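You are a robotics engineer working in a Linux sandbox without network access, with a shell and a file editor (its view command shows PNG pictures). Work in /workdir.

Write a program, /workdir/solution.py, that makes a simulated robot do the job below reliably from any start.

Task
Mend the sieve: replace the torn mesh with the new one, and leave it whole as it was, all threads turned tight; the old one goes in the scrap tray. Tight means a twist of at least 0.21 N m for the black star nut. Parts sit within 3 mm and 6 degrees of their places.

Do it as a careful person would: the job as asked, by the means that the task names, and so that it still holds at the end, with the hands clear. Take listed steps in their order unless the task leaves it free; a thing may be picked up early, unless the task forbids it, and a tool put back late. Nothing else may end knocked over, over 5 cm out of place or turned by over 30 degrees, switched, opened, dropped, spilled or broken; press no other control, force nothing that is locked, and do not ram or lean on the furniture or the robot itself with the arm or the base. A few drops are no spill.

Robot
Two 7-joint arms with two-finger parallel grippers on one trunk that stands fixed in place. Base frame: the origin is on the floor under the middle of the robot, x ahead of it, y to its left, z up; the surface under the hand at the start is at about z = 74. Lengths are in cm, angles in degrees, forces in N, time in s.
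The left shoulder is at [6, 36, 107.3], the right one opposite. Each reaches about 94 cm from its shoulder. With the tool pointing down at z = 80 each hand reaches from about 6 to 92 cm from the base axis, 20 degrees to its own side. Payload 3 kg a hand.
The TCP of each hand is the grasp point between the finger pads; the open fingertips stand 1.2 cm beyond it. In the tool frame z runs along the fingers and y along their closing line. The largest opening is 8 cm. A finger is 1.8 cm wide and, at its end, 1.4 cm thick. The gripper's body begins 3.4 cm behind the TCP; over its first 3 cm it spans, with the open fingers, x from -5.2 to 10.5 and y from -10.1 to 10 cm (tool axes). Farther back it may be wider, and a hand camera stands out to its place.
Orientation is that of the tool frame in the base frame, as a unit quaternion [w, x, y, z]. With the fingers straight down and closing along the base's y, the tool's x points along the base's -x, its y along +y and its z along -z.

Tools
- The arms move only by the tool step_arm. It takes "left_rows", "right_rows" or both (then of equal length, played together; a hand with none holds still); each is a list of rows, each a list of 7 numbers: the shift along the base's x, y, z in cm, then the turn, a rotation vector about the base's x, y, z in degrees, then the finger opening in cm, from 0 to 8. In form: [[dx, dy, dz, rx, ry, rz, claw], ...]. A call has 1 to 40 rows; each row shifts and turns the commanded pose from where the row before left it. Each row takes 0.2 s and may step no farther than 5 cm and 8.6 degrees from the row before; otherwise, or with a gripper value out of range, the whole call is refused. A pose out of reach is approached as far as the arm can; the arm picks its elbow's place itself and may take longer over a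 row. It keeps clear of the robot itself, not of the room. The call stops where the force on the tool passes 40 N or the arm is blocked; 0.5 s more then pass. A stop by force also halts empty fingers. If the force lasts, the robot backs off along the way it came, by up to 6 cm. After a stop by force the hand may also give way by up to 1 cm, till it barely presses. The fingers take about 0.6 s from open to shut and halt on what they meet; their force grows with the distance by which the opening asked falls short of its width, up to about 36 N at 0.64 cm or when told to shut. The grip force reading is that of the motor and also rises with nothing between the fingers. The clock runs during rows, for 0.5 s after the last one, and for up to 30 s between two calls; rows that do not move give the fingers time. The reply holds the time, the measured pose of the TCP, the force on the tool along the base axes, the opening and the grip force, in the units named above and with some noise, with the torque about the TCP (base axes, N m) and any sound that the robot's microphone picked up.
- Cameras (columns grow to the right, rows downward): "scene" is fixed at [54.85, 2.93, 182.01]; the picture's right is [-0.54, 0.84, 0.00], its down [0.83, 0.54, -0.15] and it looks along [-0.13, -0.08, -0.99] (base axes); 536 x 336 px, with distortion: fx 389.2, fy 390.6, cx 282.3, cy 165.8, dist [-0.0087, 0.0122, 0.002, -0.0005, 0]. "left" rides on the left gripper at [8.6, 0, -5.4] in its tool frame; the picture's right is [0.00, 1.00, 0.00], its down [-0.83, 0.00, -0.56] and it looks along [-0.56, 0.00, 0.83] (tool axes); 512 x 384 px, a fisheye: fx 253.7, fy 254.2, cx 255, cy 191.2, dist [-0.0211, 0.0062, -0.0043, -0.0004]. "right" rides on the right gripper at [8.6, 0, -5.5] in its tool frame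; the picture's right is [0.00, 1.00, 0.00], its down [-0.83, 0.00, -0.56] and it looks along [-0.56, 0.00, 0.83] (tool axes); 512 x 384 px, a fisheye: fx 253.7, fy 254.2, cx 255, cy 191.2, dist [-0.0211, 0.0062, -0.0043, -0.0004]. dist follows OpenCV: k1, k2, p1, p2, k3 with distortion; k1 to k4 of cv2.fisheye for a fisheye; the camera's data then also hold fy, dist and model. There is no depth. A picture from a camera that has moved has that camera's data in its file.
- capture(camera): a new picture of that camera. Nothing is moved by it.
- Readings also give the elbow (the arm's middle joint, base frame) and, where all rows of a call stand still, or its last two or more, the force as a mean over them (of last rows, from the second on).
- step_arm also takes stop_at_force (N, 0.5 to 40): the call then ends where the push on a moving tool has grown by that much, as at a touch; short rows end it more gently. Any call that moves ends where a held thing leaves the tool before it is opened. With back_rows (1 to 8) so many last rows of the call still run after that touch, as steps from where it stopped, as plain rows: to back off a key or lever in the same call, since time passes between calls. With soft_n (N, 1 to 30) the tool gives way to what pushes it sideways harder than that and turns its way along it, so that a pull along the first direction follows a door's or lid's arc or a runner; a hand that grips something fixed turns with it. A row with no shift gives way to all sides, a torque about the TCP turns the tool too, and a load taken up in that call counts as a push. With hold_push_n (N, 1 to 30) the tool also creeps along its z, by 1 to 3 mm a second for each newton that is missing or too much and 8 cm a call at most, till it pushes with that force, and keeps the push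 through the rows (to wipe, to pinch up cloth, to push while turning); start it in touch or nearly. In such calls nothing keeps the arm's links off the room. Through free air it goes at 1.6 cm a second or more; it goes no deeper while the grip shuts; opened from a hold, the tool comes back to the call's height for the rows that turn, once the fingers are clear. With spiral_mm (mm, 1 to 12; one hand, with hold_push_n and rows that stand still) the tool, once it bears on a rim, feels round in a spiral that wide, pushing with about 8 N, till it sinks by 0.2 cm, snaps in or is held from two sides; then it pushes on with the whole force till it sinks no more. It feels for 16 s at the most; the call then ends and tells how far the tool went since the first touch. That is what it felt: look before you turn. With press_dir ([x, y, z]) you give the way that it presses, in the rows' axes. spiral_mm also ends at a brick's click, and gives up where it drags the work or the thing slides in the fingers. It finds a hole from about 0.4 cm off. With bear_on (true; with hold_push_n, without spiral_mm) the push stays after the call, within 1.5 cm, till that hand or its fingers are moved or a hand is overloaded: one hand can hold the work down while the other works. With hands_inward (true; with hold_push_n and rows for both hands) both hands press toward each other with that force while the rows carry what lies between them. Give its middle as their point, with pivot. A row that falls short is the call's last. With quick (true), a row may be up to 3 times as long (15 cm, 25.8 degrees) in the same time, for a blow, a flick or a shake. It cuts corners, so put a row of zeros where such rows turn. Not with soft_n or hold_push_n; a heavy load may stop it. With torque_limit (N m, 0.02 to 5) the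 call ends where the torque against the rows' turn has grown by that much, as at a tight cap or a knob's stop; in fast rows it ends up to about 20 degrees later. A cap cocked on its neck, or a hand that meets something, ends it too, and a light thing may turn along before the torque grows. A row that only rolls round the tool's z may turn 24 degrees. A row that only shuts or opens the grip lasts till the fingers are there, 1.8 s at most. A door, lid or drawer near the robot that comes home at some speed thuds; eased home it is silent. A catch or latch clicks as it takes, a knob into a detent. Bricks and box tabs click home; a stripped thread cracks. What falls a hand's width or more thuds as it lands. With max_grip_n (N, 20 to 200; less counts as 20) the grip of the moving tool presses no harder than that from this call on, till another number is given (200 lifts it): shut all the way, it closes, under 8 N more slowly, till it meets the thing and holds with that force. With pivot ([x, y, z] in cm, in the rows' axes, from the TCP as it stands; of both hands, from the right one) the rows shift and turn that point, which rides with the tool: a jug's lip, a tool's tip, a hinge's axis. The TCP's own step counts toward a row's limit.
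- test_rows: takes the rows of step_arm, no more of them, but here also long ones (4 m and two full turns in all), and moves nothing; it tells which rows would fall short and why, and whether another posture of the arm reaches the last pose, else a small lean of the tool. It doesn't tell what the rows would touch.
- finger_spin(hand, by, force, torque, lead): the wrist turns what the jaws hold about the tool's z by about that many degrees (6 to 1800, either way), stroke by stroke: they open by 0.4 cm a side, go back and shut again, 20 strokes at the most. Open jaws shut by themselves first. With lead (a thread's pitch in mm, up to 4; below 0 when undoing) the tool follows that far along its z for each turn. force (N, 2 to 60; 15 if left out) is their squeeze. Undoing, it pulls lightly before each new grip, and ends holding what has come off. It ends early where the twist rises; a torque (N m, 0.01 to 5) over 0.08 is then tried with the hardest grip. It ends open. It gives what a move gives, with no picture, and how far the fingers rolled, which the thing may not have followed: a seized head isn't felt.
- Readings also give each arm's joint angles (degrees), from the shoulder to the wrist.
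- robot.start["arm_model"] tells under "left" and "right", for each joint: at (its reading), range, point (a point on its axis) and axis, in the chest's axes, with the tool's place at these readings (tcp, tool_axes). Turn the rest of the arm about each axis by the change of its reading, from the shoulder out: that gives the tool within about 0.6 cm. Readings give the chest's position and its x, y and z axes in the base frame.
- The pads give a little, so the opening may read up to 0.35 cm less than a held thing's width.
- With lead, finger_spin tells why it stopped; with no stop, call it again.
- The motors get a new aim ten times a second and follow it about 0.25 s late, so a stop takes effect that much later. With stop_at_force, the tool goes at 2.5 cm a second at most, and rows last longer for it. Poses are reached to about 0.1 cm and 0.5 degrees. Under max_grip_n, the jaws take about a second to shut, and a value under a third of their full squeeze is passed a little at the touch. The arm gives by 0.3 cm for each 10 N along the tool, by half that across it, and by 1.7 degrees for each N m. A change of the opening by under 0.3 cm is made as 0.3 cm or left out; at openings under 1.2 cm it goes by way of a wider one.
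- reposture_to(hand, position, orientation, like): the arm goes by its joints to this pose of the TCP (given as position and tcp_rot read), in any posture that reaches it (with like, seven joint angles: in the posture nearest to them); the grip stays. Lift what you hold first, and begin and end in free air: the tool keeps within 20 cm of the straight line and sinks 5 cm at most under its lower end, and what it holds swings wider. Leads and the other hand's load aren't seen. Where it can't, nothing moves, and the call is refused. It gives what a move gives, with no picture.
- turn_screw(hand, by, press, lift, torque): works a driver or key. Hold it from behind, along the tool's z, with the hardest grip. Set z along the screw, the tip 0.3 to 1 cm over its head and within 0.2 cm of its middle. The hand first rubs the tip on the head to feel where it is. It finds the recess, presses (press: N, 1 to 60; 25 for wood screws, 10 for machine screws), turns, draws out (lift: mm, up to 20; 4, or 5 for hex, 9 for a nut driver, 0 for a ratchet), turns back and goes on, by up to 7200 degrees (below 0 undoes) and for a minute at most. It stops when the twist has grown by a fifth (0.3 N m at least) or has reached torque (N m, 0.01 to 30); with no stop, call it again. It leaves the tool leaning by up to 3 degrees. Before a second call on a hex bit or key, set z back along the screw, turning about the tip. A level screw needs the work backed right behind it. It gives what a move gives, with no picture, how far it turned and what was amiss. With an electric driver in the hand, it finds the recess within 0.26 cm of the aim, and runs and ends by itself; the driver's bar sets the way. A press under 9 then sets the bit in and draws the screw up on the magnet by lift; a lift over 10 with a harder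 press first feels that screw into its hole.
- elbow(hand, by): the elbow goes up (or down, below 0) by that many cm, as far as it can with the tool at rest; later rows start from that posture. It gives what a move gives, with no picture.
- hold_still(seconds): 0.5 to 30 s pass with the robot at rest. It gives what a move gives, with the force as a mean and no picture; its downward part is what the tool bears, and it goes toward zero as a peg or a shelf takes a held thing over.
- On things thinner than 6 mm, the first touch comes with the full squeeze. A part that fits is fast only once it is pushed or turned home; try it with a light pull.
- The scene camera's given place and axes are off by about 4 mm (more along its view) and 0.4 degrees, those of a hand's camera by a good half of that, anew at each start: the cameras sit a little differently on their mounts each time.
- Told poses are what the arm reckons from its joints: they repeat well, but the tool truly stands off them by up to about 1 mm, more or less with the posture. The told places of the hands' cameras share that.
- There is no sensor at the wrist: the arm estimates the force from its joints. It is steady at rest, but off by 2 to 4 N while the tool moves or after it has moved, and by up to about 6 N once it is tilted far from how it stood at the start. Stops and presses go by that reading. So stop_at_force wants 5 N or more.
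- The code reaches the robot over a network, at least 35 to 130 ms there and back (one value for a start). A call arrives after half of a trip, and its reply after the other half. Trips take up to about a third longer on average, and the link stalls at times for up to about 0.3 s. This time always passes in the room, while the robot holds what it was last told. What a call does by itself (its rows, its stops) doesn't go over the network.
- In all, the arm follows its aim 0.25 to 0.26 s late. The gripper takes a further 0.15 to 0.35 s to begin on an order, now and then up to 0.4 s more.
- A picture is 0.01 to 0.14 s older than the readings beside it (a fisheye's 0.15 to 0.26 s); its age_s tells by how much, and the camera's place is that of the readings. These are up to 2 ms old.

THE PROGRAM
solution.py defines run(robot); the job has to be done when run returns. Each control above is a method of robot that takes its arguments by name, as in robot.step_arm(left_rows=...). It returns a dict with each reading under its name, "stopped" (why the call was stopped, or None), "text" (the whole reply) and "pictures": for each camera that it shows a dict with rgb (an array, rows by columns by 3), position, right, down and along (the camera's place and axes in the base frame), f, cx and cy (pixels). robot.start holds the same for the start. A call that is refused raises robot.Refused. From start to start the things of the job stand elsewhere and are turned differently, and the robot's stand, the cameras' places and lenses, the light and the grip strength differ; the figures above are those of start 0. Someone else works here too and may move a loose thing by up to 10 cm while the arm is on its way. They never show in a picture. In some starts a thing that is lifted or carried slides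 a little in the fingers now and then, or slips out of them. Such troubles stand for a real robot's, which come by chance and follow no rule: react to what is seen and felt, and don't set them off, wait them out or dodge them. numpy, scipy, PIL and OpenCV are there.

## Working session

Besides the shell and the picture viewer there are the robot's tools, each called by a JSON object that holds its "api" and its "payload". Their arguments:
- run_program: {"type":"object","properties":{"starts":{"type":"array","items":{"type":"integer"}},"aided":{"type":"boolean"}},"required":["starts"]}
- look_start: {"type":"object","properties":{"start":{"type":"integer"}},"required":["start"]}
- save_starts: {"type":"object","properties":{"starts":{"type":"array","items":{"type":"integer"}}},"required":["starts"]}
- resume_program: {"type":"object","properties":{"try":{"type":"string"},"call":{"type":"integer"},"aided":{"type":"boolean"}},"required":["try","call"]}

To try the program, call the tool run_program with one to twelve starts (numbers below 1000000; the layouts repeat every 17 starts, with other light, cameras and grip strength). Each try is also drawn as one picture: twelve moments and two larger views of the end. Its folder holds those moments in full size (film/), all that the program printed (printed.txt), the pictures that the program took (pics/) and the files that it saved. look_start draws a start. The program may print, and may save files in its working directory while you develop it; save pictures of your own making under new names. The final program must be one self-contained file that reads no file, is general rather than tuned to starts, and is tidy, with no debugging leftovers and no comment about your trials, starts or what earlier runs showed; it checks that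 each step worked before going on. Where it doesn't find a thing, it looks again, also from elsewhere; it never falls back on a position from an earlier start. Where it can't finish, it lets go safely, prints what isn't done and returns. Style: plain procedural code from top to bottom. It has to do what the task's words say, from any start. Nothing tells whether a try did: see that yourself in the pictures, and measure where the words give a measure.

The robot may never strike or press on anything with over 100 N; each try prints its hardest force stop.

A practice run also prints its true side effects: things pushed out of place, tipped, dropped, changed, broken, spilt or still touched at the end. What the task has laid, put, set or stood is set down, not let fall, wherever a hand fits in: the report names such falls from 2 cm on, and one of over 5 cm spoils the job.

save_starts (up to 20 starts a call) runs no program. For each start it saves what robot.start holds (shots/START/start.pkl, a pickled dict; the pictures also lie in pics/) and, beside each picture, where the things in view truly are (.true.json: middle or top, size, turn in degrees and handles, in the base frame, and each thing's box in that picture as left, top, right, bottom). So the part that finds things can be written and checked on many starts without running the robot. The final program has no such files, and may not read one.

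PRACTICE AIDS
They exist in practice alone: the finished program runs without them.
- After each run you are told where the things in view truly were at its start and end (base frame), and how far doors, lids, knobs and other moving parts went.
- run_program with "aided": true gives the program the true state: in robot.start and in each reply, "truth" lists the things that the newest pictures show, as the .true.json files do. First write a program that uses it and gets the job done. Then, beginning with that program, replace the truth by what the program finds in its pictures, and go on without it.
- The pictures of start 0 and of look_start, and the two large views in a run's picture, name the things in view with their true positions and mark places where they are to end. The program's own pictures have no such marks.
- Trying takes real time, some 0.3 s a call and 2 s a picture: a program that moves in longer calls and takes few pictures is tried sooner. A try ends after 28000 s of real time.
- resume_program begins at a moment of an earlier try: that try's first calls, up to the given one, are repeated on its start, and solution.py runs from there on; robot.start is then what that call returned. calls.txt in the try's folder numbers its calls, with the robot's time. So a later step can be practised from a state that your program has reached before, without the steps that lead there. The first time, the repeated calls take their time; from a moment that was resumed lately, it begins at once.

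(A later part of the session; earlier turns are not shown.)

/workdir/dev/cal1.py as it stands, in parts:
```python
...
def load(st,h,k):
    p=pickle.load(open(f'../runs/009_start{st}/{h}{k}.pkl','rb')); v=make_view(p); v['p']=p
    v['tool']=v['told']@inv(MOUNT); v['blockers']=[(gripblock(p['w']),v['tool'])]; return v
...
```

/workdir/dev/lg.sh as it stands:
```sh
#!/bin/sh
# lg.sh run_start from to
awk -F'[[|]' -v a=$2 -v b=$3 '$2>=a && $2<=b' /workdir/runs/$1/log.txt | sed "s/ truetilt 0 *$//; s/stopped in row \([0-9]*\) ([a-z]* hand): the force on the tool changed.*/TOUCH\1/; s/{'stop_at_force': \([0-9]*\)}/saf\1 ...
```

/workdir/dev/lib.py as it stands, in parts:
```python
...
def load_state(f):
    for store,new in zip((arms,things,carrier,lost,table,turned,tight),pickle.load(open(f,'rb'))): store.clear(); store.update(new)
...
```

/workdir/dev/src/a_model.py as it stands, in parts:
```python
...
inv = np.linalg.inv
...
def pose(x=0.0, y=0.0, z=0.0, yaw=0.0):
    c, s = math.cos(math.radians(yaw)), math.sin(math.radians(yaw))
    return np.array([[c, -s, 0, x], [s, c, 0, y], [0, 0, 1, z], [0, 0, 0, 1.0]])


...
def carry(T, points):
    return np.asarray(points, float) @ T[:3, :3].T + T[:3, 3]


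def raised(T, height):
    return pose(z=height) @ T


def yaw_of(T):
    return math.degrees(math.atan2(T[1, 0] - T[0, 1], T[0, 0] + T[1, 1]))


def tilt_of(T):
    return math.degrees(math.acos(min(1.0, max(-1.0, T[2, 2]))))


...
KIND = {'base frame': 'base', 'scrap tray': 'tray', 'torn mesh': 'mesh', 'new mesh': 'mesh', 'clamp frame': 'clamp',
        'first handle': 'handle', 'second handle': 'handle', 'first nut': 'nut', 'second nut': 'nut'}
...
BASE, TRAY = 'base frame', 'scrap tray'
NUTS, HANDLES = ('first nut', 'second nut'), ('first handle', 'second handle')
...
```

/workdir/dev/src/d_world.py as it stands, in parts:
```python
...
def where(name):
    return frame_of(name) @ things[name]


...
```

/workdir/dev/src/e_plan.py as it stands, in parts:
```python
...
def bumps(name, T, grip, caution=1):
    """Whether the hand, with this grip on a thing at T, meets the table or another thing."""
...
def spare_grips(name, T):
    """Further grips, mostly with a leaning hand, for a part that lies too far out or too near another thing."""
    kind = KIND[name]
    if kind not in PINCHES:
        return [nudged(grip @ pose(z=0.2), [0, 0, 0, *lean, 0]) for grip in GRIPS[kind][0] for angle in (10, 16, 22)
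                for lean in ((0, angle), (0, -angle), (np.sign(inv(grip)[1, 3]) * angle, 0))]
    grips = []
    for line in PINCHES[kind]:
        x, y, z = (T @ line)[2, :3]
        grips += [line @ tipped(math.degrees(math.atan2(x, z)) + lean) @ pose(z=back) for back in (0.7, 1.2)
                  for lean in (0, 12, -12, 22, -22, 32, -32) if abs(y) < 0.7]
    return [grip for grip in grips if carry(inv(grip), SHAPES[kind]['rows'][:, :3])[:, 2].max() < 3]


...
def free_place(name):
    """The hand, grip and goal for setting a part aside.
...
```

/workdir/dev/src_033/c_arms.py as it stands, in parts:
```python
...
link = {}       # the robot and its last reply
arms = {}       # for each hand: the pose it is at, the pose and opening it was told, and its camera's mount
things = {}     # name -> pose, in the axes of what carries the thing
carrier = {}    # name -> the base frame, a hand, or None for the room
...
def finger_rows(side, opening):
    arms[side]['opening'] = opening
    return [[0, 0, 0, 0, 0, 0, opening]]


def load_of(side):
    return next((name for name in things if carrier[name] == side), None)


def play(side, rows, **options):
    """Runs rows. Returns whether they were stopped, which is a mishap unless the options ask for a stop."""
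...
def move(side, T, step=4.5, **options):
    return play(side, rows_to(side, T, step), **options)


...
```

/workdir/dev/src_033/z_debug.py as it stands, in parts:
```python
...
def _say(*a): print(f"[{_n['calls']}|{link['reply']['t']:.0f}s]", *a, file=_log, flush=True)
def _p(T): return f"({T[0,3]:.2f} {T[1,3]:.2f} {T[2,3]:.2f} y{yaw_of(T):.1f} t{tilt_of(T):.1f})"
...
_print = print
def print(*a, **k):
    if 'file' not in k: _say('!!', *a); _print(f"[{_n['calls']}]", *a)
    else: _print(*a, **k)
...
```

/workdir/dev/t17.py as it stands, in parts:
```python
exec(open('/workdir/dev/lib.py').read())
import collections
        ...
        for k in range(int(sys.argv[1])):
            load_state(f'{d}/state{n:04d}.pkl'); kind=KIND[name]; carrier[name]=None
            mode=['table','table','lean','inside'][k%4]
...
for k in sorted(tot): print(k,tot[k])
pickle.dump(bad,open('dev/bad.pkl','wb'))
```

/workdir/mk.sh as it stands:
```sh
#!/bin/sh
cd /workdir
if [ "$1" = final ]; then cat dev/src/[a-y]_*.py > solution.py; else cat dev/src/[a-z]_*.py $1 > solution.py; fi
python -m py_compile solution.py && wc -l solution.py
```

```bash
cd /workdir && cat > dev/t18.py <<'E'
exec(open('/workdir/dev/lib.py').read())
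import collections
link['mishaps']=1
src=open('dev/src/e_plan.py').read()
bad=pickle.load(open('dev/bad.pkl','rb'))
exec(src.replace("(0, 12, -12, 22, -22, 32, -32)","(0, 12, -12, 22, -22, 32, -32, 42, -42, 52, -52)"))
tot=collections.Counter()
for d,n,name,T,mode in bad:
    load_state(f'{d}/state{n:04d}.pkl'); carrier[name]=None; things[name]=T
    try: s,g,G=free_place(name); r='ok' if not bumps(name,T,g) else 'tight'
    except GiveUp as e: r='no'
    tot[KIND[name],mode,r]+=1
    if KIND[name]=='handle':
        sp=spare_grips(name,T); free=[g for g in sp if not bumps(name,T,g,-1)]
        R=inv(where(BASE))@T
        print(d[-4:],name[:3],mode,r,'mid',carry(R,[1.6,0,.9]),'tilt',round(tilt_of(T)),'up',T[2,:3],'yaw',round(yaw_of(R)),'free',len(free),[round(tilt_of(T@g)) for g in free][:5])
for k in sorted(tot): print(k,tot[k])
E
python dev/t18.py
```

```text
1003 fir table no mid [16.44  0.45  2.5 ] tilt 90 up [ 0. -1.  0.] yaw -22 free 0 []
1003 sec lean no mid [-12.41 -11.33   2.04] tilt 156 up [ 0.27 -0.29 -0.92] yaw 40 free 57 [16, 20, 27, 35, 44]
1004 fir lean no mid [15.07  0.6   2.85] tilt 39 up [-0.6   0.2   0.78] yaw 108 free 0 []
1005 fir inside no mid [ 0.49 -2.48  3.51] tilt 164 up [ 0.28  0.   -0.96] yaw 19 free 0 []
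1006 fir inside no mid [ 3.46 -1.91  3.05] tilt 0 up [0. 0. 1.] yaw -12 free 0 []
1006 sec table no mid [-13.9   -7.09   2.5 ] tilt 90 up [-0.  1.  0.] yaw -106 free 25 [42, 42, 52, 42, 52]
1007 fir inside no mid [ 2.07 -1.62  3.05] tilt 0 up [0. 0. 1.] yaw -5 free 0 []
1007 fir table ok mid [14.42  4.92  3.2 ] tilt 90 up [1. 0. 0.] yaw 155 free 9 [32, 32, 42, 52, 32]
1007 fir inside no mid [4.38 2.01 3.05] tilt 0 up [0. 0. 1.] yaw -8 free 0 []
1008 fir inside no mid [ 3.08 -1.4   3.51] tilt 164 up [ 0.28  0.   -0.96] yaw 25 free 0 []
1008 sec table no mid [-14.63   2.39   3.2 ] tilt 90 up [1. 0. 0.] yaw 88 free 0 []
1008 sec inside no mid [-3.55  0.41  3.05] tilt 0 up [0. 0. 1.] yaw 102 free 0 []
1009 fir table no mid [17.59 -4.06  1.36] tilt 164 up [ 0.28  0.   -0.96] yaw 62 free 0 []
1009 fir inside no mid [3.63 0.94 3.05] tilt 0 up [0. 0. 1.] yaw 174 free 0 []
1009 sec table no mid [-14.5   -2.09   3.2 ] tilt 90 up [1. 0. 0.] yaw -39 free 0 []
1009 sec table no mid [-15.5   -4.45   3.2 ] tilt 90 up [1. 0. 0.] yaw -125 free 12 [42, 52, 42, 52, 42]
1010 fir table no mid [15.56 -1.16  3.2 ] tilt 90 up [1. 0. 0.] yaw 132 free 9 [42, 42, 52, 32, 42]
1010 sec table no mid [-19.93 -14.76   1.36] tilt 164 up [ 0.28  0.   -0.96] yaw 134 free 107 [0, 12, 12, 22, 22]
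1010 sec table no mid [ -9.39 -11.33   3.2 ] tilt 90 up [1. 0. 0.] yaw 169 free 0 []
1010 sec table no mid [-16.96   4.45   2.5 ] tilt 90 up [-0.  1.  0.] yaw -27 free 1 [42]
1011 fir table no mid [  9.6  -13.13   1.36] tilt 164 up [ 0.28  0.   -0.96] yaw -170 free 3 [52, 42, 52]
1011 sec inside no mid [-4.07 -2.97  3.05] tilt 0 up [0. 0. 1.] yaw -2 free 0 []
('handle', 'inside', 'no') 8
('handle', 'lean', 'no') 2
('handle', 'table', 'no') 11
('handle', 'table', 'ok') 1
('nut', 'inside', 'no') 12
('nut', 'lean', 'no') 25
('nut', 'lean', 'tight') 1
('nut', 'table', 'no') 18
```

```bash
cd /workdir && cat > dev/x6.py <<'E'
_rise = rise; _dropped = set(); _rng = []
def rise(side, more=0.0):
    name = load_of(side)
    if name in HANDLES and not more and name not in _dropped and not NATURAL():
        if not _rng: _rng.append(np.random.default_rng(int(1000 * abs(where(BASE)[0, 3])) % 9973))
        _dropped.add(name); g = _rng[0]
        h, a, r = g.uniform(3.6, 5), g.uniform(0, 6.3), g.uniform(0.3, 0.9); _say('DROP', name, round(h, 1), _p(where(name)))
        move(side, raised(arms[side]['aim'], h), 1.5)
        move(side, pose(r * math.cos(a), r * math.sin(a)) @ arms[side]['aim'])
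        play(side, finger_rows(side, 6.5) * 3)
        play(side, finger_rows(side, 0.0))
    return _rise(side, more)
def NATURAL(): return False
class _Done(BaseException): pass
_att = attempt
def attempt(step, *a):
    r = _att(step, *a)
    if (step.__name__, *a) == ('put_on', 'second handle'): raise _Done
    return r
_run2 = run
def run(robot):
    try: _run2(robot)
    except _Done: _print('HANDLES ARE ON')
E
./mk.sh
```

```text
1648 solution.py
```

{"api": "run_program", "payload": {"starts": [1005,1010], "aided": false}}

```text
start 1005: the program ran to its end; ended at 966 s after 729 calls; force stops 0; side effects: none; picture: runs/034_start1005/film.png
truly, at the start (base frame, cm): sieve base frame middle [62.9, 16.9, 78.6], turned -93.0 degrees; new mesh middle [63.8, 43.0, 76.4], turned -10.0 degrees; sieve clamp frame middle [62.9, 16.9, 78.9], turned -93.0 degrees; green sieve handle middle [63.6, 28.5, 81.3], turned 87.0 degrees; green sieve handle middle [62.3, 5.2, 81.3], turned -93.0 degrees; black star nut middle [63.5, 26.9, 82.1], turned -93.0 degrees; black star nut middle [62.3, 6.8, 82.1], turned -93.0 degrees; torn mesh middle [62.9, 16.9, 77.5], turned -93.0 degrees; scrap tray top [63.1, -18.0, 74.4], turned -121.0 degrees; scrap tray middle [63.1, -18.0, 75.7], turned -121.0 degrees
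truly, at the end (base frame, cm): sieve base frame middle [62.6, 16.7, 78.6], turned -109.0 degrees; new mesh middle [62.7, 16.6, 77.5], turned -109.0 degrees; sieve clamp frame middle [62.6, 16.6, 78.9], turned -109.0 degrees; green sieve handle middle [66.5, 27.7, 81.3], turned 69.0 degrees; green sieve handle middle [58.8, 5.6, 81.3], turned -109.0 degrees; black star nut middle [65.9, 26.2, 82.1], turned 130.0 degrees; black star nut middle [59.3, 7.1, 82.1], turned 138.0 degrees; torn mesh middle [62.8, -18.3, 75.9], turned -121.0 degrees; scrap tray top [63.1, -18.0, 74.4], turned -121.0 degrees
[726] The sieve is mended.

start 1010: the program ran to its end; ended at 995 s after 726 calls; force stops 0; side effects: none; picture: runs/034_start1010/film.png
truly, at the start (base frame, cm): sieve base frame middle [59.8, 17.8, 78.6], turned -44.0 degrees; new mesh middle [63.7, 51.8, 76.4], turned 94.0 degrees; sieve clamp frame middle [59.8, 17.8, 78.9], turned -44.0 degrees; green sieve handle middle [51.3, 25.9, 81.3], turned 136.0 degrees; green sieve handle middle [68.3, 9.8, 81.3], turned -44.0 degrees; black star nut middle [52.5, 24.8, 82.1], turned -44.0 degrees; black star nut middle [67.1, 10.9, 82.1], turned -44.0 degrees; torn mesh middle [59.8, 17.8, 77.5], turned -44.0 degrees; scrap tray top [63.5, -16.0, 74.4], turned -103.0 degrees; scrap tray middle [63.5, -16.0, 75.7], turned -103.0 degrees; mesh board middle [59.2, 48.4, 75.1], turned -89.0 degrees
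truly, at the end (base frame, cm): sieve base frame middle [60.5, 18.4, 78.6], turned -60.0 degrees; new mesh middle [60.5, 18.3, 77.5], turned 120.0 degrees; sieve clamp frame middle [60.5, 18.3, 78.9], turned -60.0 degrees; green sieve handle middle [54.7, 28.6, 81.3], turned 118.0 degrees; green sieve handle middle [66.4, 8.2, 81.3], turned -61.0 degrees; black star nut middle [55.5, 27.1, 82.1], turned -166.0 degrees; black star nut middle [65.5, 9.6, 82.1], turned -169.0 degrees; torn mesh middle [63.4, -15.9, 75.9], turned -103.0 degrees; scrap tray top [63.5, -16.0, 74.4], turned -103.0 degrees
[723] The sieve is mended.
```

```bash
cd /workdir && ./mk.sh dev/x6.py
```

```text
1671 solution.py
```

{"api": "run_program", "payload": {"starts": [0,1,2,3,4,5,6,7], "aided": true}}

```text
start 0: the program ran to its end; ended at 584 s after 378 calls; force stops 0; side effects: none; picture: runs/035_start0/film.png
truly, at the start (base frame, cm): sieve base frame middle [64.5, 6.7, 78.6], turned -91.0 degrees; new mesh middle [51.5, 35.4, 76.4], turned -163.0 degrees; sieve clamp frame middle [64.5, 6.7, 78.9], turned -91.0 degrees; green sieve handle middle [64.8, 18.4, 81.3], turned 89.0 degrees; green sieve handle middle [64.3, -5.0, 81.3], turned -91.0 degrees; black star nut middle [64.8, 16.8, 82.1], turned -91.0 degrees; black star nut middle [64.3, -3.4, 82.1], turned -91.0 degrees; torn mesh middle [64.5, 6.7, 77.5], turned -91.0 degrees; scrap tray top [48.0, -24.1, 74.4], turned -89.0 degrees; scrap tray middle [48.0, -24.1, 75.7], turned -89.0 degrees; mesh board middle [54.9, 46.5, 75.1], turned -74.0 degrees
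truly, at the end (base frame, cm): sieve base frame middle [64.4, 6.4, 78.6], turned -90.0 degrees; new mesh middle [64.5, 6.4, 77.5], turned 90.0 degrees; sieve clamp frame middle [64.5, 6.4, 78.9], turned -90.0 degrees; green sieve handle middle [80.9, 45.0, 75.4], turned -67.0 degrees; green sieve handle middle [65.5, -19.0, 76.5], turned 68.0 degrees; black star nut middle [74.1, 31.1, 74.8], turned 169.0 degrees; black star nut middle [34.8, -9.8, 74.8], turned -148.0 degrees; torn mesh middle [48.0, -24.2, 75.9], turned -88.0 degrees; scrap tray top [48.0, -24.1, 74.4], turned -89.0 degrees
[188] Trying again: the first handle slipped out of the fingers
[227] Trying again: the second handle slipped out of the fingers
[361] Trying again: the left hand fell short
[362] Trying again: the left hand fell short
[363] Trying again: the left hand fell short
[364] Trying again: the left hand fell short
[365] Trying again: the left hand fell short
[366] Trying again: the left hand fell short
[367] Trying again: the left hand fell short
[368] Trying again: the left hand fell short
[369] Trying again: the left hand fell short
[370] Trying again: the left hand fell short
[370] Stopped, as a step failed again and again. Not done: put the first handle on; put the second handle on; put the first nut on; tighten the first nut; put the second nut on; tighten the second nut
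[371] While leaving: the left hand fell short

start 1: the program ran to its end; ended at 708 s after 470 calls; force stops 0; side effects: none; picture: runs/035_start1/film.png
truly, at the start (base frame, cm): sieve base frame middle [58.6, 12.6, 78.6], turned -112.0 degrees; new mesh middle [64.6, 47.1, 76.4], turned -148.0 degrees; sieve clamp frame middle [58.6, 12.6, 78.9], turned -112.0 degrees; green sieve handle middle [62.9, 23.5, 81.3], turned 68.0 degrees; green sieve handle middle [54.2, 1.7, 81.3], turned -112.0 degrees; black star nut middle [62.3, 22.0, 82.1], turned -112.0 degrees; black star nut middle [54.8, 3.2, 82.1], turned -112.0 degrees; torn mesh middle [58.6, 12.6, 77.5], turned -112.0 degrees; scrap tray top [54.0, -16.6, 74.4], turned -100.0 degrees; scrap tray middle [54.0, -16.6, 75.7], turned -100.0 degrees; mesh board middle [57.7, 46.4, 75.1], turned -103.0 degrees
truly, at the end (base frame, cm): sieve base frame middle [58.2, 12.2, 78.6], turned -110.0 degrees; new mesh middle [58.2, 12.2, 77.5], turned -110.0 degrees; sieve clamp frame middle [58.2, 12.2, 78.9], turned -110.0 degrees; green sieve handle middle [44.0, 25.1, 74.9], turned 165.0 degrees; green sieve handle middle [41.9, 13.9, 74.9], turned 169.0 degrees; black star nut middle [79.0, 34.1, 74.8], turned 171.0 degrees; black star nut middle [40.0, -5.9, 74.8], turned -170.0 degrees; torn mesh middle [53.9, -16.7, 75.9], turned -100.0 degrees; scrap tray top [54.0, -16.6, 74.4], turned -100.0 degrees
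[185] Trying again: the first handle slipped out of the fingers
[201] Trying again: the first handle slipped out of the fingers
[226] Trying again: the first handle is not where it was
[243] Trying again: the first handle slipped out of the fingers
[280] Trying again: the second handle slipped out of the fingers
[318] Trying again: the second handle is not where it was
[371] Trying again: the torn mesh slipped out of the fingers
[449] Trying again: the right hand fell short
[450] Trying again: the right hand fell short
[451] Trying again: the right hand fell short
[452] Trying again: the right hand fell short
[453] Trying again: the right hand fell short
[454] Trying again: the right hand fell short
[455] Trying again: the right hand fell short
[456] Trying again: the right hand fell short
[457] Trying again: the right hand fell short
[458] Trying again: the right hand fell short
[458] Stopped, as a step failed again and again. Not done: put the first handle on; put the second handle on; put the first nut on; tighten the first nut; put the second nut on; tighten the second nut

start 2: the program ran to its end; ended at 761 s after 522 calls; force stops 0; side effects: none; picture: runs/035_start2/film.png
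truly, at the start (base frame, cm): sieve base frame middle [62.9, 16.9, 78.6], turned -93.0 degrees; new mesh middle [63.8, 43.0, 76.4], turned -10.0 degrees; sieve clamp frame middle [62.9, 16.9, 78.9], turned -93.0 degrees; green sieve handle middle [63.6, 28.5, 81.3], turned 87.0 degrees; green sieve handle middle [62.3, 5.2, 81.3], turned -93.0 degrees; black star nut middle [63.5, 26.9, 82.1], turned -93.0 degrees; black star nut middle [62.3, 6.8, 82.1], turned -93.0 degrees; torn mesh middle [62.9, 16.9, 77.5], turned -93.0 degrees; scrap tray top [63.1, -18.0, 74.4], turned -121.0 degrees; scrap tray middle [63.1, -18.0, 75.7], turned -121.0 degrees; mesh board middle [62.3, 52.8, 75.1], turned -104.0 degrees
truly, at the end (base frame, cm): sieve base frame middle [62.9, 16.8, 78.6], turned -92.0 degrees; new mesh middle [62.9, 16.8, 77.5], turned -92.0 degrees; sieve clamp frame middle [62.8, 16.9, 78.9], turned -92.0 degrees; green sieve handle middle [45.6, 0.4, 77.2], turned 134.0 degrees; green sieve handle middle [47.6, 13.0, 75.4], turned 1.0 degrees; black star nut middle [46.0, -8.1, 74.8], turned -111.0 degrees; black star nut middle [46.9, -15.0, 74.8], turned -150.0 degrees; torn mesh middle [62.8, -18.2, 75.9], turned -120.0 degrees; scrap tray top [63.0, -18.1, 74.4], turned -120.0 degrees
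[186] Trying again: the first handle slipped out of the fingers
[199] Trying again: the first handle is not where it was
[240] Trying again: the second handle slipped out of the fingers
[365] Trying again: the first handle needed another grip
[382] Trying again: the first handle needed another grip
[399] Trying again: the first handle needed another grip
[416] Trying again: the first handle needed another grip
[433] Trying again: the first handle needed another grip
[450] Trying again: the first handle needed another grip
[467] Trying again: the first handle needed another grip
[484] Trying again: the first handle needed another grip
[501] Trying again: the first handle needed another grip
[518] Trying again: the first handle needed another grip
[519] Stopped, as a step failed again and again. Not done: put the first handle on; put the second handle on; put the first nut on; tighten the first nut; put the second nut on; tighten the second nut

start 3: the program ran to its end; ended at 581 s after 370 calls; force stops 0; side effects: none; picture: runs/035_start3/film.png
truly, at the start (base frame, cm): sieve base frame middle [62.5, 15.4, 78.6], turned -63.0 degrees; new mesh middle [59.7, 51.1, 76.4], turned -148.0 degrees; sieve clamp frame middle [62.5, 15.4, 78.9], turned -63.0 degrees; green sieve handle middle [57.1, 25.8, 81.3], turned 117.0 degrees; green sieve handle middle [67.9, 5.0, 81.3], turned -63.0 degrees; black star nut middle [57.8, 24.4, 82.1], turned -63.0 degrees; black star nut middle [67.1, 6.5, 82.1], turned -63.0 degrees; torn mesh middle [62.5, 15.4, 77.5], turned -63.0 degrees; scrap tray top [59.7, -17.8, 74.4], turned -70.0 degrees; scrap tray middle [59.7, -17.8, 75.7], turned -70.0 degrees; mesh board middle [63.9, 52.9, 75.1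], turned -82.0 degrees
truly, at the end (base frame, cm): sieve base frame middle [62.4, 15.4, 78.6], turned -63.0 degrees; new mesh middle [62.4, 15.4, 77.5], turned 117.0 degrees; sieve clamp frame middle [62.4, 15.4, 78.9], turned -63.0 degrees; green sieve handle middle [69.6, 34.6, 75.4], turned -168.0 degrees; green sieve handle middle [70.2, -5.1, 75.4], turned -45.0 degrees; black star nut middle [47.0, -1.0, 74.8], turned -177.0 degrees; black star nut middle [44.9, 4.9, 74.8], turned -75.0 degrees; torn mesh middle [60.3, -20.0, 75.9], turned -70.0 degrees; scrap tray top [59.6, -17.9, 74.4], turned -70.0 degrees
[178] Trying again: the first handle slipped out of the fingers
[227] Trying again: the second handle slipped out of the fingers
[339] Trying again: the first handle needed another grip
[354] Trying again: something lies under the first handle
[361] Trying again: something lies under the first handle
[362] Stopped, as there is no room for the first handle. Not done: put the first handle on; put the second handle on; put the first nut on; tighten the first nut; put the second nut on; tighten the second nut
[362] While leaving: there is no room for the first handle

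start 4: the program ran to its end; ended at 647 s after 426 calls; force stops 0; side effects: none; picture: runs/035_start4/film.png
truly, at the start (base frame, cm): sieve base frame middle [54.4, 5.7, 78.6], turned -90.0 degrees; new mesh middle [50.0, 33.4, 76.4], turned -132.0 degrees; sieve clamp frame middle [54.4, 5.7, 78.9], turned -90.0 degrees; green sieve handle middle [54.4, 17.4, 81.3], turned 90.0 degrees; green sieve handle middle [54.3, -6.0, 81.3], turned -90.0 degrees; black star nut middle [54.4, 15.8, 82.1], turned -90.0 degrees; black star nut middle [54.3, -4.4, 82.1], turned -90.0 degrees; torn mesh middle [54.4, 5.7, 77.5], turned -90.0 degrees; scrap tray top [48.0, -21.5, 74.4], turned -85.0 degrees; mesh board middle [55.2, 40.3, 75.1], turned -86.0 degrees; scrap tray middle [48.0, -21.5, 75.7], turned -85.0 degrees
truly, at the end (base frame, cm): sieve base frame middle [54.4, 5.7, 78.6], turned -89.0 degrees; new mesh middle [54.5, 5.7, 77.5], turned -89.0 degrees; sieve clamp frame middle [54.4, 5.7, 78.9], turned -89.0 degrees; green sieve handle middle [54.3, 17.5, 81.3], turned 90.0 degrees; green sieve handle middle [54.6, -6.1, 81.3], turned -89.0 degrees; black star nut middle [39.0, -6.1, 74.8], turned -14.0 degrees; torn mesh middle [47.9, -21.4, 75.9], turned -85.0 degrees; scrap tray top [48.0, -21.5, 74.4], turned -85.0 degrees; scrap tray middle [48.0, -21.5, 75.7], turned -85.0 degrees
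[199] Trying again: the first handle slipped out of the fingers
[236] Trying again: the second handle slipped out of the fingers
[384] Trying again: the second handle needed another grip
[405] Trying again: the second handle needed another grip
HANDLES ARE ON

start 5: the program ran to its end; ended at 434 s after 221 calls; force stops 0; side effects: sieve handle0 on the floor; picture: runs/035_start5/film.png
truly, at the start (base frame, cm): sieve base frame middle [55.5, 15.3, 78.6], turned -68.0 degrees; new mesh middle [53.3, 44.3, 76.4], turned -89.0 degrees; sieve clamp frame middle [55.5, 15.3, 78.9], turned -68.0 degrees; green sieve handle middle [51.2, 26.2, 81.3], turned 112.0 degrees; green sieve handle middle [59.8, 4.4, 81.3], turned -68.0 degrees; black star nut middle [51.8, 24.7, 82.1], turned -68.0 degrees; black star nut middle [59.2, 5.9, 82.1], turned -68.0 degrees; torn mesh middle [55.5, 15.3, 77.5], turned -68.0 degrees; scrap tray top [62.5, -16.1, 74.4], turned -114.0 degrees; scrap tray middle [62.5, -16.1, 75.7], turned -114.0 degrees; mesh board middle [61.3, 46.6, 75.1], turned -94.0 degrees
truly, at the end (base frame, cm): sieve base frame middle [55.3, 15.1, 78.6], turned -67.0 degrees; new mesh middle [53.3, 44.3, 76.4], turned -89.0 degrees; sieve clamp frame middle [55.4, 15.1, 78.9], turned -67.0 degrees; green sieve handle middle [17.1, 49.6, 1.4], turned 119.0 degrees; green sieve handle middle [60.1, 4.3, 81.3], turned -67.0 degrees; black star nut middle [46.9, -12.0, 74.8], turned -141.0 degrees; black star nut middle [44.9, -20.0, 74.8], turned -128.0 degrees; torn mesh middle [55.4, 15.2, 77.5], turned -67.0 degrees; scrap tray top [62.5, -16.1, 74.4], turned -114.0 degrees
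[185] Trying again: the first handle slipped out of the fingers
[219] Stopped, as the first handle cannot be found. Not done: take the first handle off; take the second handle off; take the clamp frame off; put the torn mesh in the scrap tray; put the new mesh on; put the clamp frame on; put the first handle on; put the second handle on; put the first nut on; tighten the first nut; put the second nut on; tighten the second nut

start 6: the program ran to its end; ended at 610 s after 396 calls; force stops 0; side effects: none; picture: runs/035_start6/film.png
truly, at the start (base frame, cm): sieve base frame middle [56.4, 16.5, 78.6], turned -61.0 degrees; new mesh middle [54.3, 53.3, 76.4], turned -97.0 degrees; sieve clamp frame middle [56.4, 16.5, 78.9], turned -61.0 degrees; green sieve handle middle [50.9, 26.7, 81.3], turned 119.0 degrees; green sieve handle middle [62.0, 6.2, 81.3], turned -61.0 degrees; black star nut middle [51.6, 25.3, 82.1], turned -61.0 degrees; black star nut middle [61.3, 7.6, 82.1], turned -61.0 degrees; torn mesh middle [56.4, 16.5, 77.5], turned -61.0 degrees; scrap tray top [51.8, -12.0, 74.4], turned -89.0 degrees; scrap tray middle [51.8, -12.0, 75.7], turned -89.0 degrees; mesh board middle [55.4, 51.9, 75.1], turned -93.0 degrees
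truly, at the end (base frame, cm): sieve base frame middle [56.4, 16.4, 78.6], turned -61.0 degrees; new mesh middle [56.5, 16.4, 77.5], turned -61.0 degrees; sieve clamp frame middle [56.5, 16.4, 78.9], turned -61.0 degrees; green sieve handle middle [50.8, 26.8, 81.3], turned 119.0 degrees; green sieve handle middle [62.2, 6.1, 81.3], turned -61.0 degrees; black star nut middle [38.8, 6.0, 74.8], turned -164.0 degrees; black star nut middle [37.0, -1.0, 74.8], turned 138.0 degrees; torn mesh middle [51.7, -12.2, 75.9], turned -89.0 degrees; scrap tray top [51.8, -12.0, 74.4], turned -89.0 degrees; scrap tray middle [51.8, -12.0, 75.7], turned -89.0 degrees
[190] Trying again: the first handle slipped out of the fingers
[227] Trying again: the second handle slipped out of the fingers
HANDLES ARE ON

start 7: the program ran to its end; ended at 697 s after 446 calls; force stops 0; side effects: none; picture: runs/035_start7/film.png
truly, at the start (base frame, cm): sieve base frame middle [59.8, 17.8, 78.6], turned -44.0 degrees; new mesh middle [63.7, 51.8, 76.4], turned 94.0 degrees; sieve clamp frame middle [59.8, 17.8, 78.9], turned -44.0 degrees; green sieve handle middle [51.3, 25.9, 81.3], turned 136.0 degrees; green sieve handle middle [68.3, 9.8, 81.3], turned -44.0 degrees; black star nut middle [52.5, 24.8, 82.1], turned -44.0 degrees; black star nut middle [67.1, 10.9, 82.1], turned -44.0 degrees; torn mesh middle [59.8, 17.8, 77.5], turned -44.0 degrees; scrap tray top [63.5, -16.0, 74.4], turned -103.0 degrees; scrap tray middle [63.5, -16.0, 75.7], turned -103.0 degrees; mesh board middle [59.2, 48.4, 75.1], turned -89.0 degrees
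truly, at the end (base frame, cm): sieve base frame middle [59.6, 17.8, 78.6], turned -43.0 degrees; new mesh middle [59.6, 17.8, 77.5], turned 137.0 degrees; sieve clamp frame middle [59.6, 17.8, 78.9], turned -43.0 degrees; green sieve handle middle [50.9, 25.8, 81.3], turned 137.0 degrees; green sieve handle middle [68.2, 9.8, 81.4], turned -43.0 degrees; black star nut middle [46.0, 1.2, 74.8], turned -119.0 degrees; black star nut middle [48.0, -8.0, 74.8], turned -108.0 degrees; torn mesh middle [63.4, -16.1, 75.9], turned -103.0 degrees; scrap tray top [63.5, -16.0, 74.4], turned -103.0 degrees; scrap tray middle [63.5, -16.0, 75.7], turned -103.0 degrees; mesh board middle [59.2, 48.4, 75.1], turned -89.0 degrees
[170] Trying again: the first handle slipped out of the fingers
[211] Trying again: the second handle slipped out of the fingers
[368] Trying again: the second handle needed another grip
[389] Trying again: the second handle needed another grip
[406] Trying again: the second handle needed another grip
[424] Trying again: the second handle needed another grip
HANDLES ARE ON
```

```bash
cd /workdir; sh dev/lg.sh 035_start0 186 215 150 | grep -v "step l n[0-9] " ; echo ...; sh dev/lg.sh 035_start0 352 364 170
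```

```text
[188|330s] !! Trying again: the first handle slipped out of the fingers
[192|334s] repo l n0 [64.09 18.34 93.0] aim (64.13 18.36 93.00 y-90.1 t0.0) F[1.3 -0.4 1.5] w0.8 j3 -0.3 
[195|336s] search left first handle [0.75 0.26 0.83 0.46 0.45 0.47 0.41 0.44 0.38 0.42] 0.83 (66.13 0.40 82.29 y-179.2 t1.8)
[195|336s] toppled left first handle [0.89 0.68 0.63 0.59 0.59 0.57] 0.89 (68.62 19.94 76.41 y159.4 t89.9)
[198|344s] see first handle [0.9] (68.67 19.93 76.37 y159.3 t90.3) err [ 0.17 -0.09 -0.13] y0.3 truetilt 90 
[198|344s] see base [0.74] (64.59 6.31 74.01 y90.5 t0.0) err [ 0.19 -0.09 0.01] y0.5
[199|348s] step l n12 [67.46 21.31 88.08] aim (67.52 21.40 88.00 y-110.7 t12.0) F[0.2 0.2 1.3] w7.6 j3 10.6 
[201|349s] see first handle [0.84] (68.54 19.94 76.49 y159.6 t90.1) err [ 0.04 -0.08 0. ] y0.6 truetilt 90 
[203|350s] see first handle [0.78] (68.56 19.94 76.52 y159.5 t90.1) err [ 0.06 -0.09 0.02] y0.5 truetilt 90 
[209|359s] load first handle [0.81 0.84] (0.38 1.59 -2.90 y-90.3 t78.6) err [ 0.1 -0.1 -0.01] y-0.5 truetilt 89
[214|365s] see first handle [0.9] (84.88 36.87 76.48 y-155.8 t90.6) err [ 0.05 -0.02 -0.03] y0.2 truetilt 90 
[214|365s] STEP take_off second handle
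...
[352|545s] step l n1 [57.74 6.43 87.99] aim (57.83 6.38 88.00 y-89.7 t0.3) F[1.4 0.6 1.8] w3.27 j3 -3.1 
[353|547s] step l n9 [82.77 37.6 88.04] aim (82.84 37.51 88.00 y-65.7 t35.6) F[0.2 -0.4 -0.7] w7.56 j3 5.7 
[354|548s] step l n1 [82.83 37.6 84.17] aim (82.84 37.51 84.20 y-65.7 t35.6) F[1.8 -1.1 0.0] w7.56 j3 6.4 
[355|548s] see first handle [0.88] (84.83 36.87 76.52 y-155.6 t90.4) err [-0. -0.02 0.01] y0.4 truetilt 90 
[356|550s] step l n2 [82.22 38.87 79.26] aim (82.22 38.77 79.21 y-65.6 t35.4) F[0.9 -0.7 0.5] w7.56 j3 7.4 
[357|550s] see first handle [0.94] (84.89 36.86 76.57 y-155.7 t90.4) err [ 0.05 -0.02 0.06] y0.3 truetilt 90 
[358|552s] step l n5 [82.82 37.48 77.28] aim (82.79 37.45 77.30 y-65.5 t35.2) F[2.1 -0.8 2.0] w7.56 j3 7.7 saf7 
[359|554s] step l n1 [82.81 37.48 77.27] aim (82.79 37.45 77.30 y-65.5 t35.2) F[2.2 -0.8 2.0] w6.35 j3 7.7 
[360|556s] step l n7 [82.82 37.48 87.7] aim (82.79 37.45 87.72 y-65.5 t35.2) F[0.0 -0.5 0.2] w6.35 j3 4.8 
[361|560s] step l n33 [82.06 43.4 87.69] aim (81.70 48.67 87.72 y114.2 t55.0) F[0.1 -0.6 0.4] w6.35 j3 -23.0 
[361|560s] !! Trying again: the left hand fell short
[362|561s] step l n16 [81.94 43.55 87.68] aim (80.06 56.44 87.72 y120.0 t54.8) F[1.5 -1.0 2.8] w6.35 j3 -20.1 
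[362|561s] !! Trying again: the left hand fell short
[363|562s] step l n16 [81.5 43.97 87.71] aim (78.04 57.45 87.71 y120.9 t54.8) F[1.0 0.3 1.1] w6.35 j3 -19.4 
[363|562s] !! Trying again: the left hand fell short
[364|563s] step l n22 [81.44 44.02 87.71] aim (82.25 44.62 87.67 y-101.2 t54.8) F[1.2 -1.0 0.9] w6.35 j3 -19.5 
[364|563s] !! Trying again: the left hand fell short
```

```bash
cd /workdir && sh dev/lg.sh 035_start1 183 330 150 | grep -E "!!|see .* handle|load|toppled|search|saf|STEP" | cut -c1-150; echo ...; sh dev/lg.sh 035_start1 432 451 170
```

```text
[185|314s] !! Trying again: the first handle slipped out of the fingers
[190|318s] search left first handle [0.64 0.7 0.56 0.57 0.51 0.49 0.48 0.5 0.52 0.49] 0.7 (59.66 30.97 75.79 y-8.8 t10.6)
[190|318s] search left first handle [0.74 0.75 0.48 0.51 0.36 0.54 0.48 0.67 0.47 0.43 0.52 0.36 0.46 0.5 0.34 0.4 0.55 0.49 0.39 0.4 0.48 0.49 0.53 0
[190|318s] toppled left first handle [0.89 0.87 0.65 0.53 0.53 0.52] 0.89 (59.42 31.87 76.26 y170.7 t163.7)
[193|332s] see first handle [0.86] (59.57 31.61 76.48 y165.3 t162.5) err [ 0.16 0.06 -0.18] y178.3 truetilt 164 
[196|338s] see first handle [0.92] (59.37 31.43 76.65 y164.5 t163.7) err [-0.05 -0.1 -0.04] y177.5 truetilt 164 
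[198|340s] see first handle [0.93] (59.37 31.50 76.66 y165.7 t163.7) err [-0.05 -0.03 -0.04] y178.7 truetilt 164 
[199|342s] step l n5 [60.4 29.62 77.59] aim (60.25 29.53 77.55 y-102.8 t15.9) F[0.4 -2.2 -0.6] w7.65 j3 3.8 saf7 
[201|345s] !! Trying again: the first handle slipped out of the fingers
[206|349s] search left first handle [0.68 0.61 0.41 0.44 0.44 0.5 0.57 0.39 0.38 0.4] 0.68 (59.41 29.47 74.30 y-26.8 t12.2)
[206|349s] search left first handle [0.53 0.8 0.44 0.62 0.5 0.37 0.58 0.76 0.77 0.38 0.44 0.52 0.48 0.66 0.33 0.62 0.37 0.43 0.49 0.45 0.44 0.57 0.49 
[206|349s] toppled left first handle [0.9 0.9 0.75 0.58 0.52 0.51] 0.9 (59.20 29.64 76.18 y-130.7 t161.9)
[209|363s] see first handle [0.89] (59.31 29.69 76.27 y-126.1 t161.7) err [ 0.13 -0.17 -0.07] y-100.1 truetilt 162 
[212|367s] see first handle [0.93] (59.15 29.74 76.36 y-126.2 t162.1) err [-0.03 -0.11 0.01] y-100.2 truetilt 162 
[214|369s] see first handle [0.93] (59.14 29.71 76.40 y-124.5 t161.9) err [-0.03 -0.14 0.05] y-98.5 truetilt 162 
[215|371s] step l n5 [61.11 30.62 77.58] aim (61.06 30.58 77.55 y-115.6 t13.8) F[0.5 -2.8 0.9] w7.58 j3 9.8 saf7 
[220|378s] load first handle [0.41 0.94] (1.66 -1.63 -0.97 y90.4 t163.1) err [-0.08 -0.05 0.05] y-79.5 truetilt 159
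[222|381s] step l n3 [44.91 27.28 77.58] aim (44.84 27.25 77.23 y-107.9 t15.0) F[-0.1 -3.1 0.5] w6.3 j3 20.2 saf7 TOUCH3
[223|382s] step l n1 [44.92 27.24 77.56] aim (44.84 27.25 77.23 y-107.9 t15.0) F[0.4 -3.2 1.4] w6.3 j3 20.4 saf7 TOUCH1
[226|385s] see first handle [0.45] (43.08 25.98 76.38 y-118.9 t161.9) err [-0.03 0.41 0.54] y-101.9 truetilt 164 FAILED
[226|385s] !! Trying again: the first handle is not where it was
[232|394s] search left first handle [0.8 0.79 0.39 0.57 0.49 0.44 0.35 0.41 0.36 0.43] 0.8 (43.43 25.75 74.45 y-17.8 t11.9)
[232|394s] toppled left first handle [0.9 0.9 0.59 0.59 0.59 0.56] 0.9 (43.09 25.78 75.63 y161.8 t164.7)
[235|401s] see first handle [0.88] (43.18 25.81 75.75 y165.0 t164.4) err [ 0.01 -0.05 -0.07] y-178.0 truetilt 164 
[238|407s] see first handle [0.97] (43.11 25.91 75.76 y163.7 t164.3) err [-0.06 0.05 -0.05] y-179.3 truetilt 164 
[240|409s] see first handle [0.91] (43.06 25.94 75.79 y163.4 t164.3) err [-0.1 0.08 -0.03] y-179.6 truetilt 164 
[241|411s] step l n5 [44.76 25.44 76.28] aim (44.77 25.43 76.21 y163.0 t0.3) F[1.9 -1.6 0.9] w6.0 j3 -0.3 saf7 
[243|414s] !! Trying again: the first handle slipped out of the fingers
[248|417s] search left first handle [0.76 0.67 0.61 0.61 0.59 0.51 0.51 0.48 0.46 0.27] 0.76 (43.29 26.56 74.70 y-13.3 t8.2)
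[248|417s] toppled left first handle [0.93 0.93 0.72 0.7 0.65 0.65] 0.93 (42.88 26.66 75.76 y167.4 t164.4)
[251|425s] see first handle [0.92] (42.81 26.58 75.74 y165.9 t164.0) err [-0.02 -0.07 -0.07] y179.9 truetilt 164 
[254|430s] see first handle [0.88] (42.93 26.63 75.78 y165.6 t163.9) err [ 0.1 -0.02 -0.02] y179.6 truetilt 164 
[256|432s] see first handle [0.82] (42.96 26.64 75.78 y165.9 t163.8) err [ 0.13 -0.01 -0.02] y179.9 truetilt 164 
[257|434s] step l n5 [44.69 26.2 76.26] aim (44.64 26.14 76.21 y-13.5 t0.2) F[-0.8 -1.6 1.0] w6.0 j3 3.9 saf7 
[262|444s] load first handle [0.82 0.82] (-1.75 -0.03 -0.44 y179.4 t163.7) err [-0.12 0.06 0.05] y178.8 truetilt 164
[264|447s] step l n3 [44.07 25.09 76.24] aim (44.03 24.97 76.07 y165.7 t0.3) F[0.4 0.9 1.8] w4.93 j3 2.7 saf7 TOUCH3
[267|449s] see first handle [0.86] (45.77 24.68 75.77 y-15.1 t164.5) err [-0.09 0.05 -0.06] y179.9 truetilt 164 
[267|449s] STEP take_off second handle
[271|454s] see second handle [0.9] (54.91 2.69 80.12 y-108.6 t7.3) err [-0.05 -0.08 0. ] y0.4 truetilt 8 
[273|456s] see second handle [0.88] (54.91 2.68 80.18 y-108.4 t7.1) err [-0.04 -0.09 0.07] y0.6 truetilt 8 
[274|458s] step l n5 [54.71 2.11 81.94] aim (54.82 2.24 81.95 y-108.1 t7.4) F[0.7 -0.1 3.9] w6.02 j3 8.5 saf7 
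[280|465s] !! Trying again: the second handle slipped out of the fingers
[285|469s] search left second handle [0.6 0.53 0.44 0.43 0.5 0.33 0.47 0.4 0.34 0.36] 0.6 (54.18 -4.34 77.85 y80.4 t1.2)
[285|469s] search left second handle [0.42 0.74 0.77 0.62 0.54 0.54 0.36 0.54 0.4 0.49 0.48 0.47 0.38 0.91 0.44 0.53 0.46 0.58 0.35 0.26 0.24 0.44 0.5
[285|469s] toppled left second handle [0.57 0.55 0.55 0.54 0.53 0.51] 0.57 (52.60 -2.58 75.58 y156.9 t85.1)
[288|486s] see second handle [0.77] (54.14 -4.88 77.58 y80.5 t30.8) err [0.18 0.58 1.16] y0.5 truetilt 149 
[304|511s] see second handle [0.78] (54.09 -4.67 77.60 y79.8 t31.9) err [0.15 0.8 1.15] y-0.2 truetilt 149 
[306|513s] see second handle [0.7] (54.09 -4.62 77.68 y80.0 t31.9) err [0.14 0.85 1.22] y0.0 truetilt 149 
[307|515s] step r n5 [54.03 -4.46 79.74] aim (54.02 -4.35 79.76 y80.6 t13.4) F[-0.6 -2.9 -0.4] w6.0 j3 12.2 saf7 
[312|523s] load second handle [0.68 0.7] (0.32 -0.02 -2.03 y-0.4 t18.4) err [-0.04 0.03 1.46] y-0.1 truetilt 178
[314|526s] step r n3 [40.09 13.25 76.1] aim (40.07 13.18 75.67 y-9.2 t18.4) F[-1.2 -1.5 1.4] w4.93 j3 -7.3 saf7 TOUCH3
[315|527s] step r n1 [40.15 13.15 76.1] aim (40.07 13.18 75.67 y-9.2 t18.4) F[-0.1 -1.5 1.8] w4.93 j3 -7.1 saf7 TOUCH1
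[318|529s] see second handle [0.44] (41.09 12.97 74.28 y-9.5 t0.4) err [-0.24 0. 0.79] y-0.5 truetilt 164 FAILED
[318|529s] !! Trying again: the second handle is not where it was
[326|539s] search left second handle [0.58 0.74 0.55 0.36 0.28 0.28 0.35 0.3 0.32 0.4] 0.74 (41.19 12.97 74.68 y-9.5 t9.3)
[326|539s] toppled left second handle [0.86 0.85 0.67 0.65 0.63 0.63] 0.86 (40.75 13.07 76.06 y171.3 t159.5)
[329|547s] see second handle [0.93] (41.02 12.87 75.70 y169.4 t163.3) err [ 0.03 -0.13 -0.08] y178.4 truetilt 164 
...
[432|672s] step l n1 [61.08 14.33 89.02] aim (61.08 14.33 89.00 y-109.7 t0.0) F[0.5 -2.2 -1.5] w2.56 j3 -1.7 
[433|672s] load clamp [0.72 0.91] (0.03 6.65 -3.05 y-179.7 t0.7) err [-0.03 -0.05 0.05] y0.6 truetilt 1
[433|672s] see base [0.86] (58.18 12.16 73.99 y70.5 t0.0) err [-0.02 -0.04 -0.01] y0.5
[434|674s] step l n4 [51.95 14.38 88.0] aim (51.90 14.44 87.96 y-109.8 t0.7) F[3.6 -1.1 -3.4] w2.56 j3 0.0 
[435|675s] step l n1 [51.96 14.39 87.95] aim (51.90 14.44 87.96 y-109.8 t0.7) F[3.4 -1.4 -3.1] w2.56 j3 0.0 
[436|675s] load clamp [0.91 0.91] (0.03 6.65 -3.05 y-179.7 t0.7) err [-0.01 0.02 0.06] y0.6 truetilt 1
[437|677s] step l n1 [51.81 14.46 86.81] aim (51.79 14.49 86.82 y-109.9 t1.0) F[0.9 -1.4 -1.2] w2.56 j3 -0.3 
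[438|677s] load clamp [0.91 0.91] (0.03 6.65 -3.05 y-179.7 t0.7) err [-0.04 0.01 0.06] y0.6
[439|678s] step l n1 [51.93 14.41 86.37] aim (51.83 14.45 86.37 y-110.0 t0.6) F[-0.3 -1.5 -0.8] w2.56 j3 -0.2 
[440|679s] step l n3 [51.87 14.49 85.39] aim (51.80 14.48 85.36 y-109.7 t0.5) F[0.1 -1.5 -0.4] w2.56 j3 0.1 saf7 
[441|679s] load clamp [0.91 0.91] (0.03 6.65 -3.05 y-179.7 t0.7) err [-0.03 -0.01 0.01] y0.5
[442|683s] step l n11 [51.86 14.49 80.45] aim (51.80 14.48 80.33 y-109.7 t0.5) F[1.2 -2.6 3.2] w2.56 j3 -1.5 saf7 
[443|684s] step l n1 [51.85 14.51 80.48] aim (51.80 14.48 80.35 y-109.7 t0.5) F[1.3 -2.8 1.5] w3.26 j3 -1.4 
[444|686s] step l n3 [51.85 14.49 87.33] aim (51.80 14.48 87.38 y-109.7 t0.5) F[0.9 -1.5 -2.0] w3.26 j3 -1.2 
[445|686s] see clamp [0.9] (58.19 12.22 77.54 y70.5 t0.3) err [-0.01 0.03 0.09] y0.5
[445|686s] see base [0.86] (58.25 12.22 74.00 y70.5 t0.0) err [0.05 0.02 0. ] y0.5
[445|686s] STEP put_on first handle
[446|687s] step l n2 [51.79 14.47 92.95] aim (51.80 14.48 93.00 y-109.7 t0.5) F[1.2 -1.0 -0.7] w3.26 j3 -0.9 
[447|690s] repo l n0 [31.09 31.98 120.01] aim (51.80 14.48 93.00 y-109.7 t0.5) F[1.2 -2.2 -0.4] w3.26 j3 0.2 
[448|691s] step l n1 [31.02 32.02 120.01] aim (31.00 32.00 120.00 y0.0 t0.0) F[0.8 -2.3 0.0] w3.26 j3 0.4 
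[449|695s] step r n15 [43.02 22.8 94.14] aim (43.60 25.23 93.00 y-14.1 t30.5) F[0.0 -1.6 0.9] w6.03 j3 45.0 
[449|695s] !! Trying again: the right hand fell short
[450|696s] step r n1 [43.07 22.78 94.17] aim (43.60 25.23 93.00 y-14.1 t30.5) F[0.3 -1.4 0.9] w6.03 j3 45.0 
[450|696s] !! Trying again: the right hand fell short
[451|697s] step r n1 [43.06 22.78 94.16] aim (43.60 25.23 93.00 y-14.1 t30.5) F[0.2 -1.5 0.8] w6.03 j3 45.0 
[451|697s] !! Trying again: the right hand fell short
```

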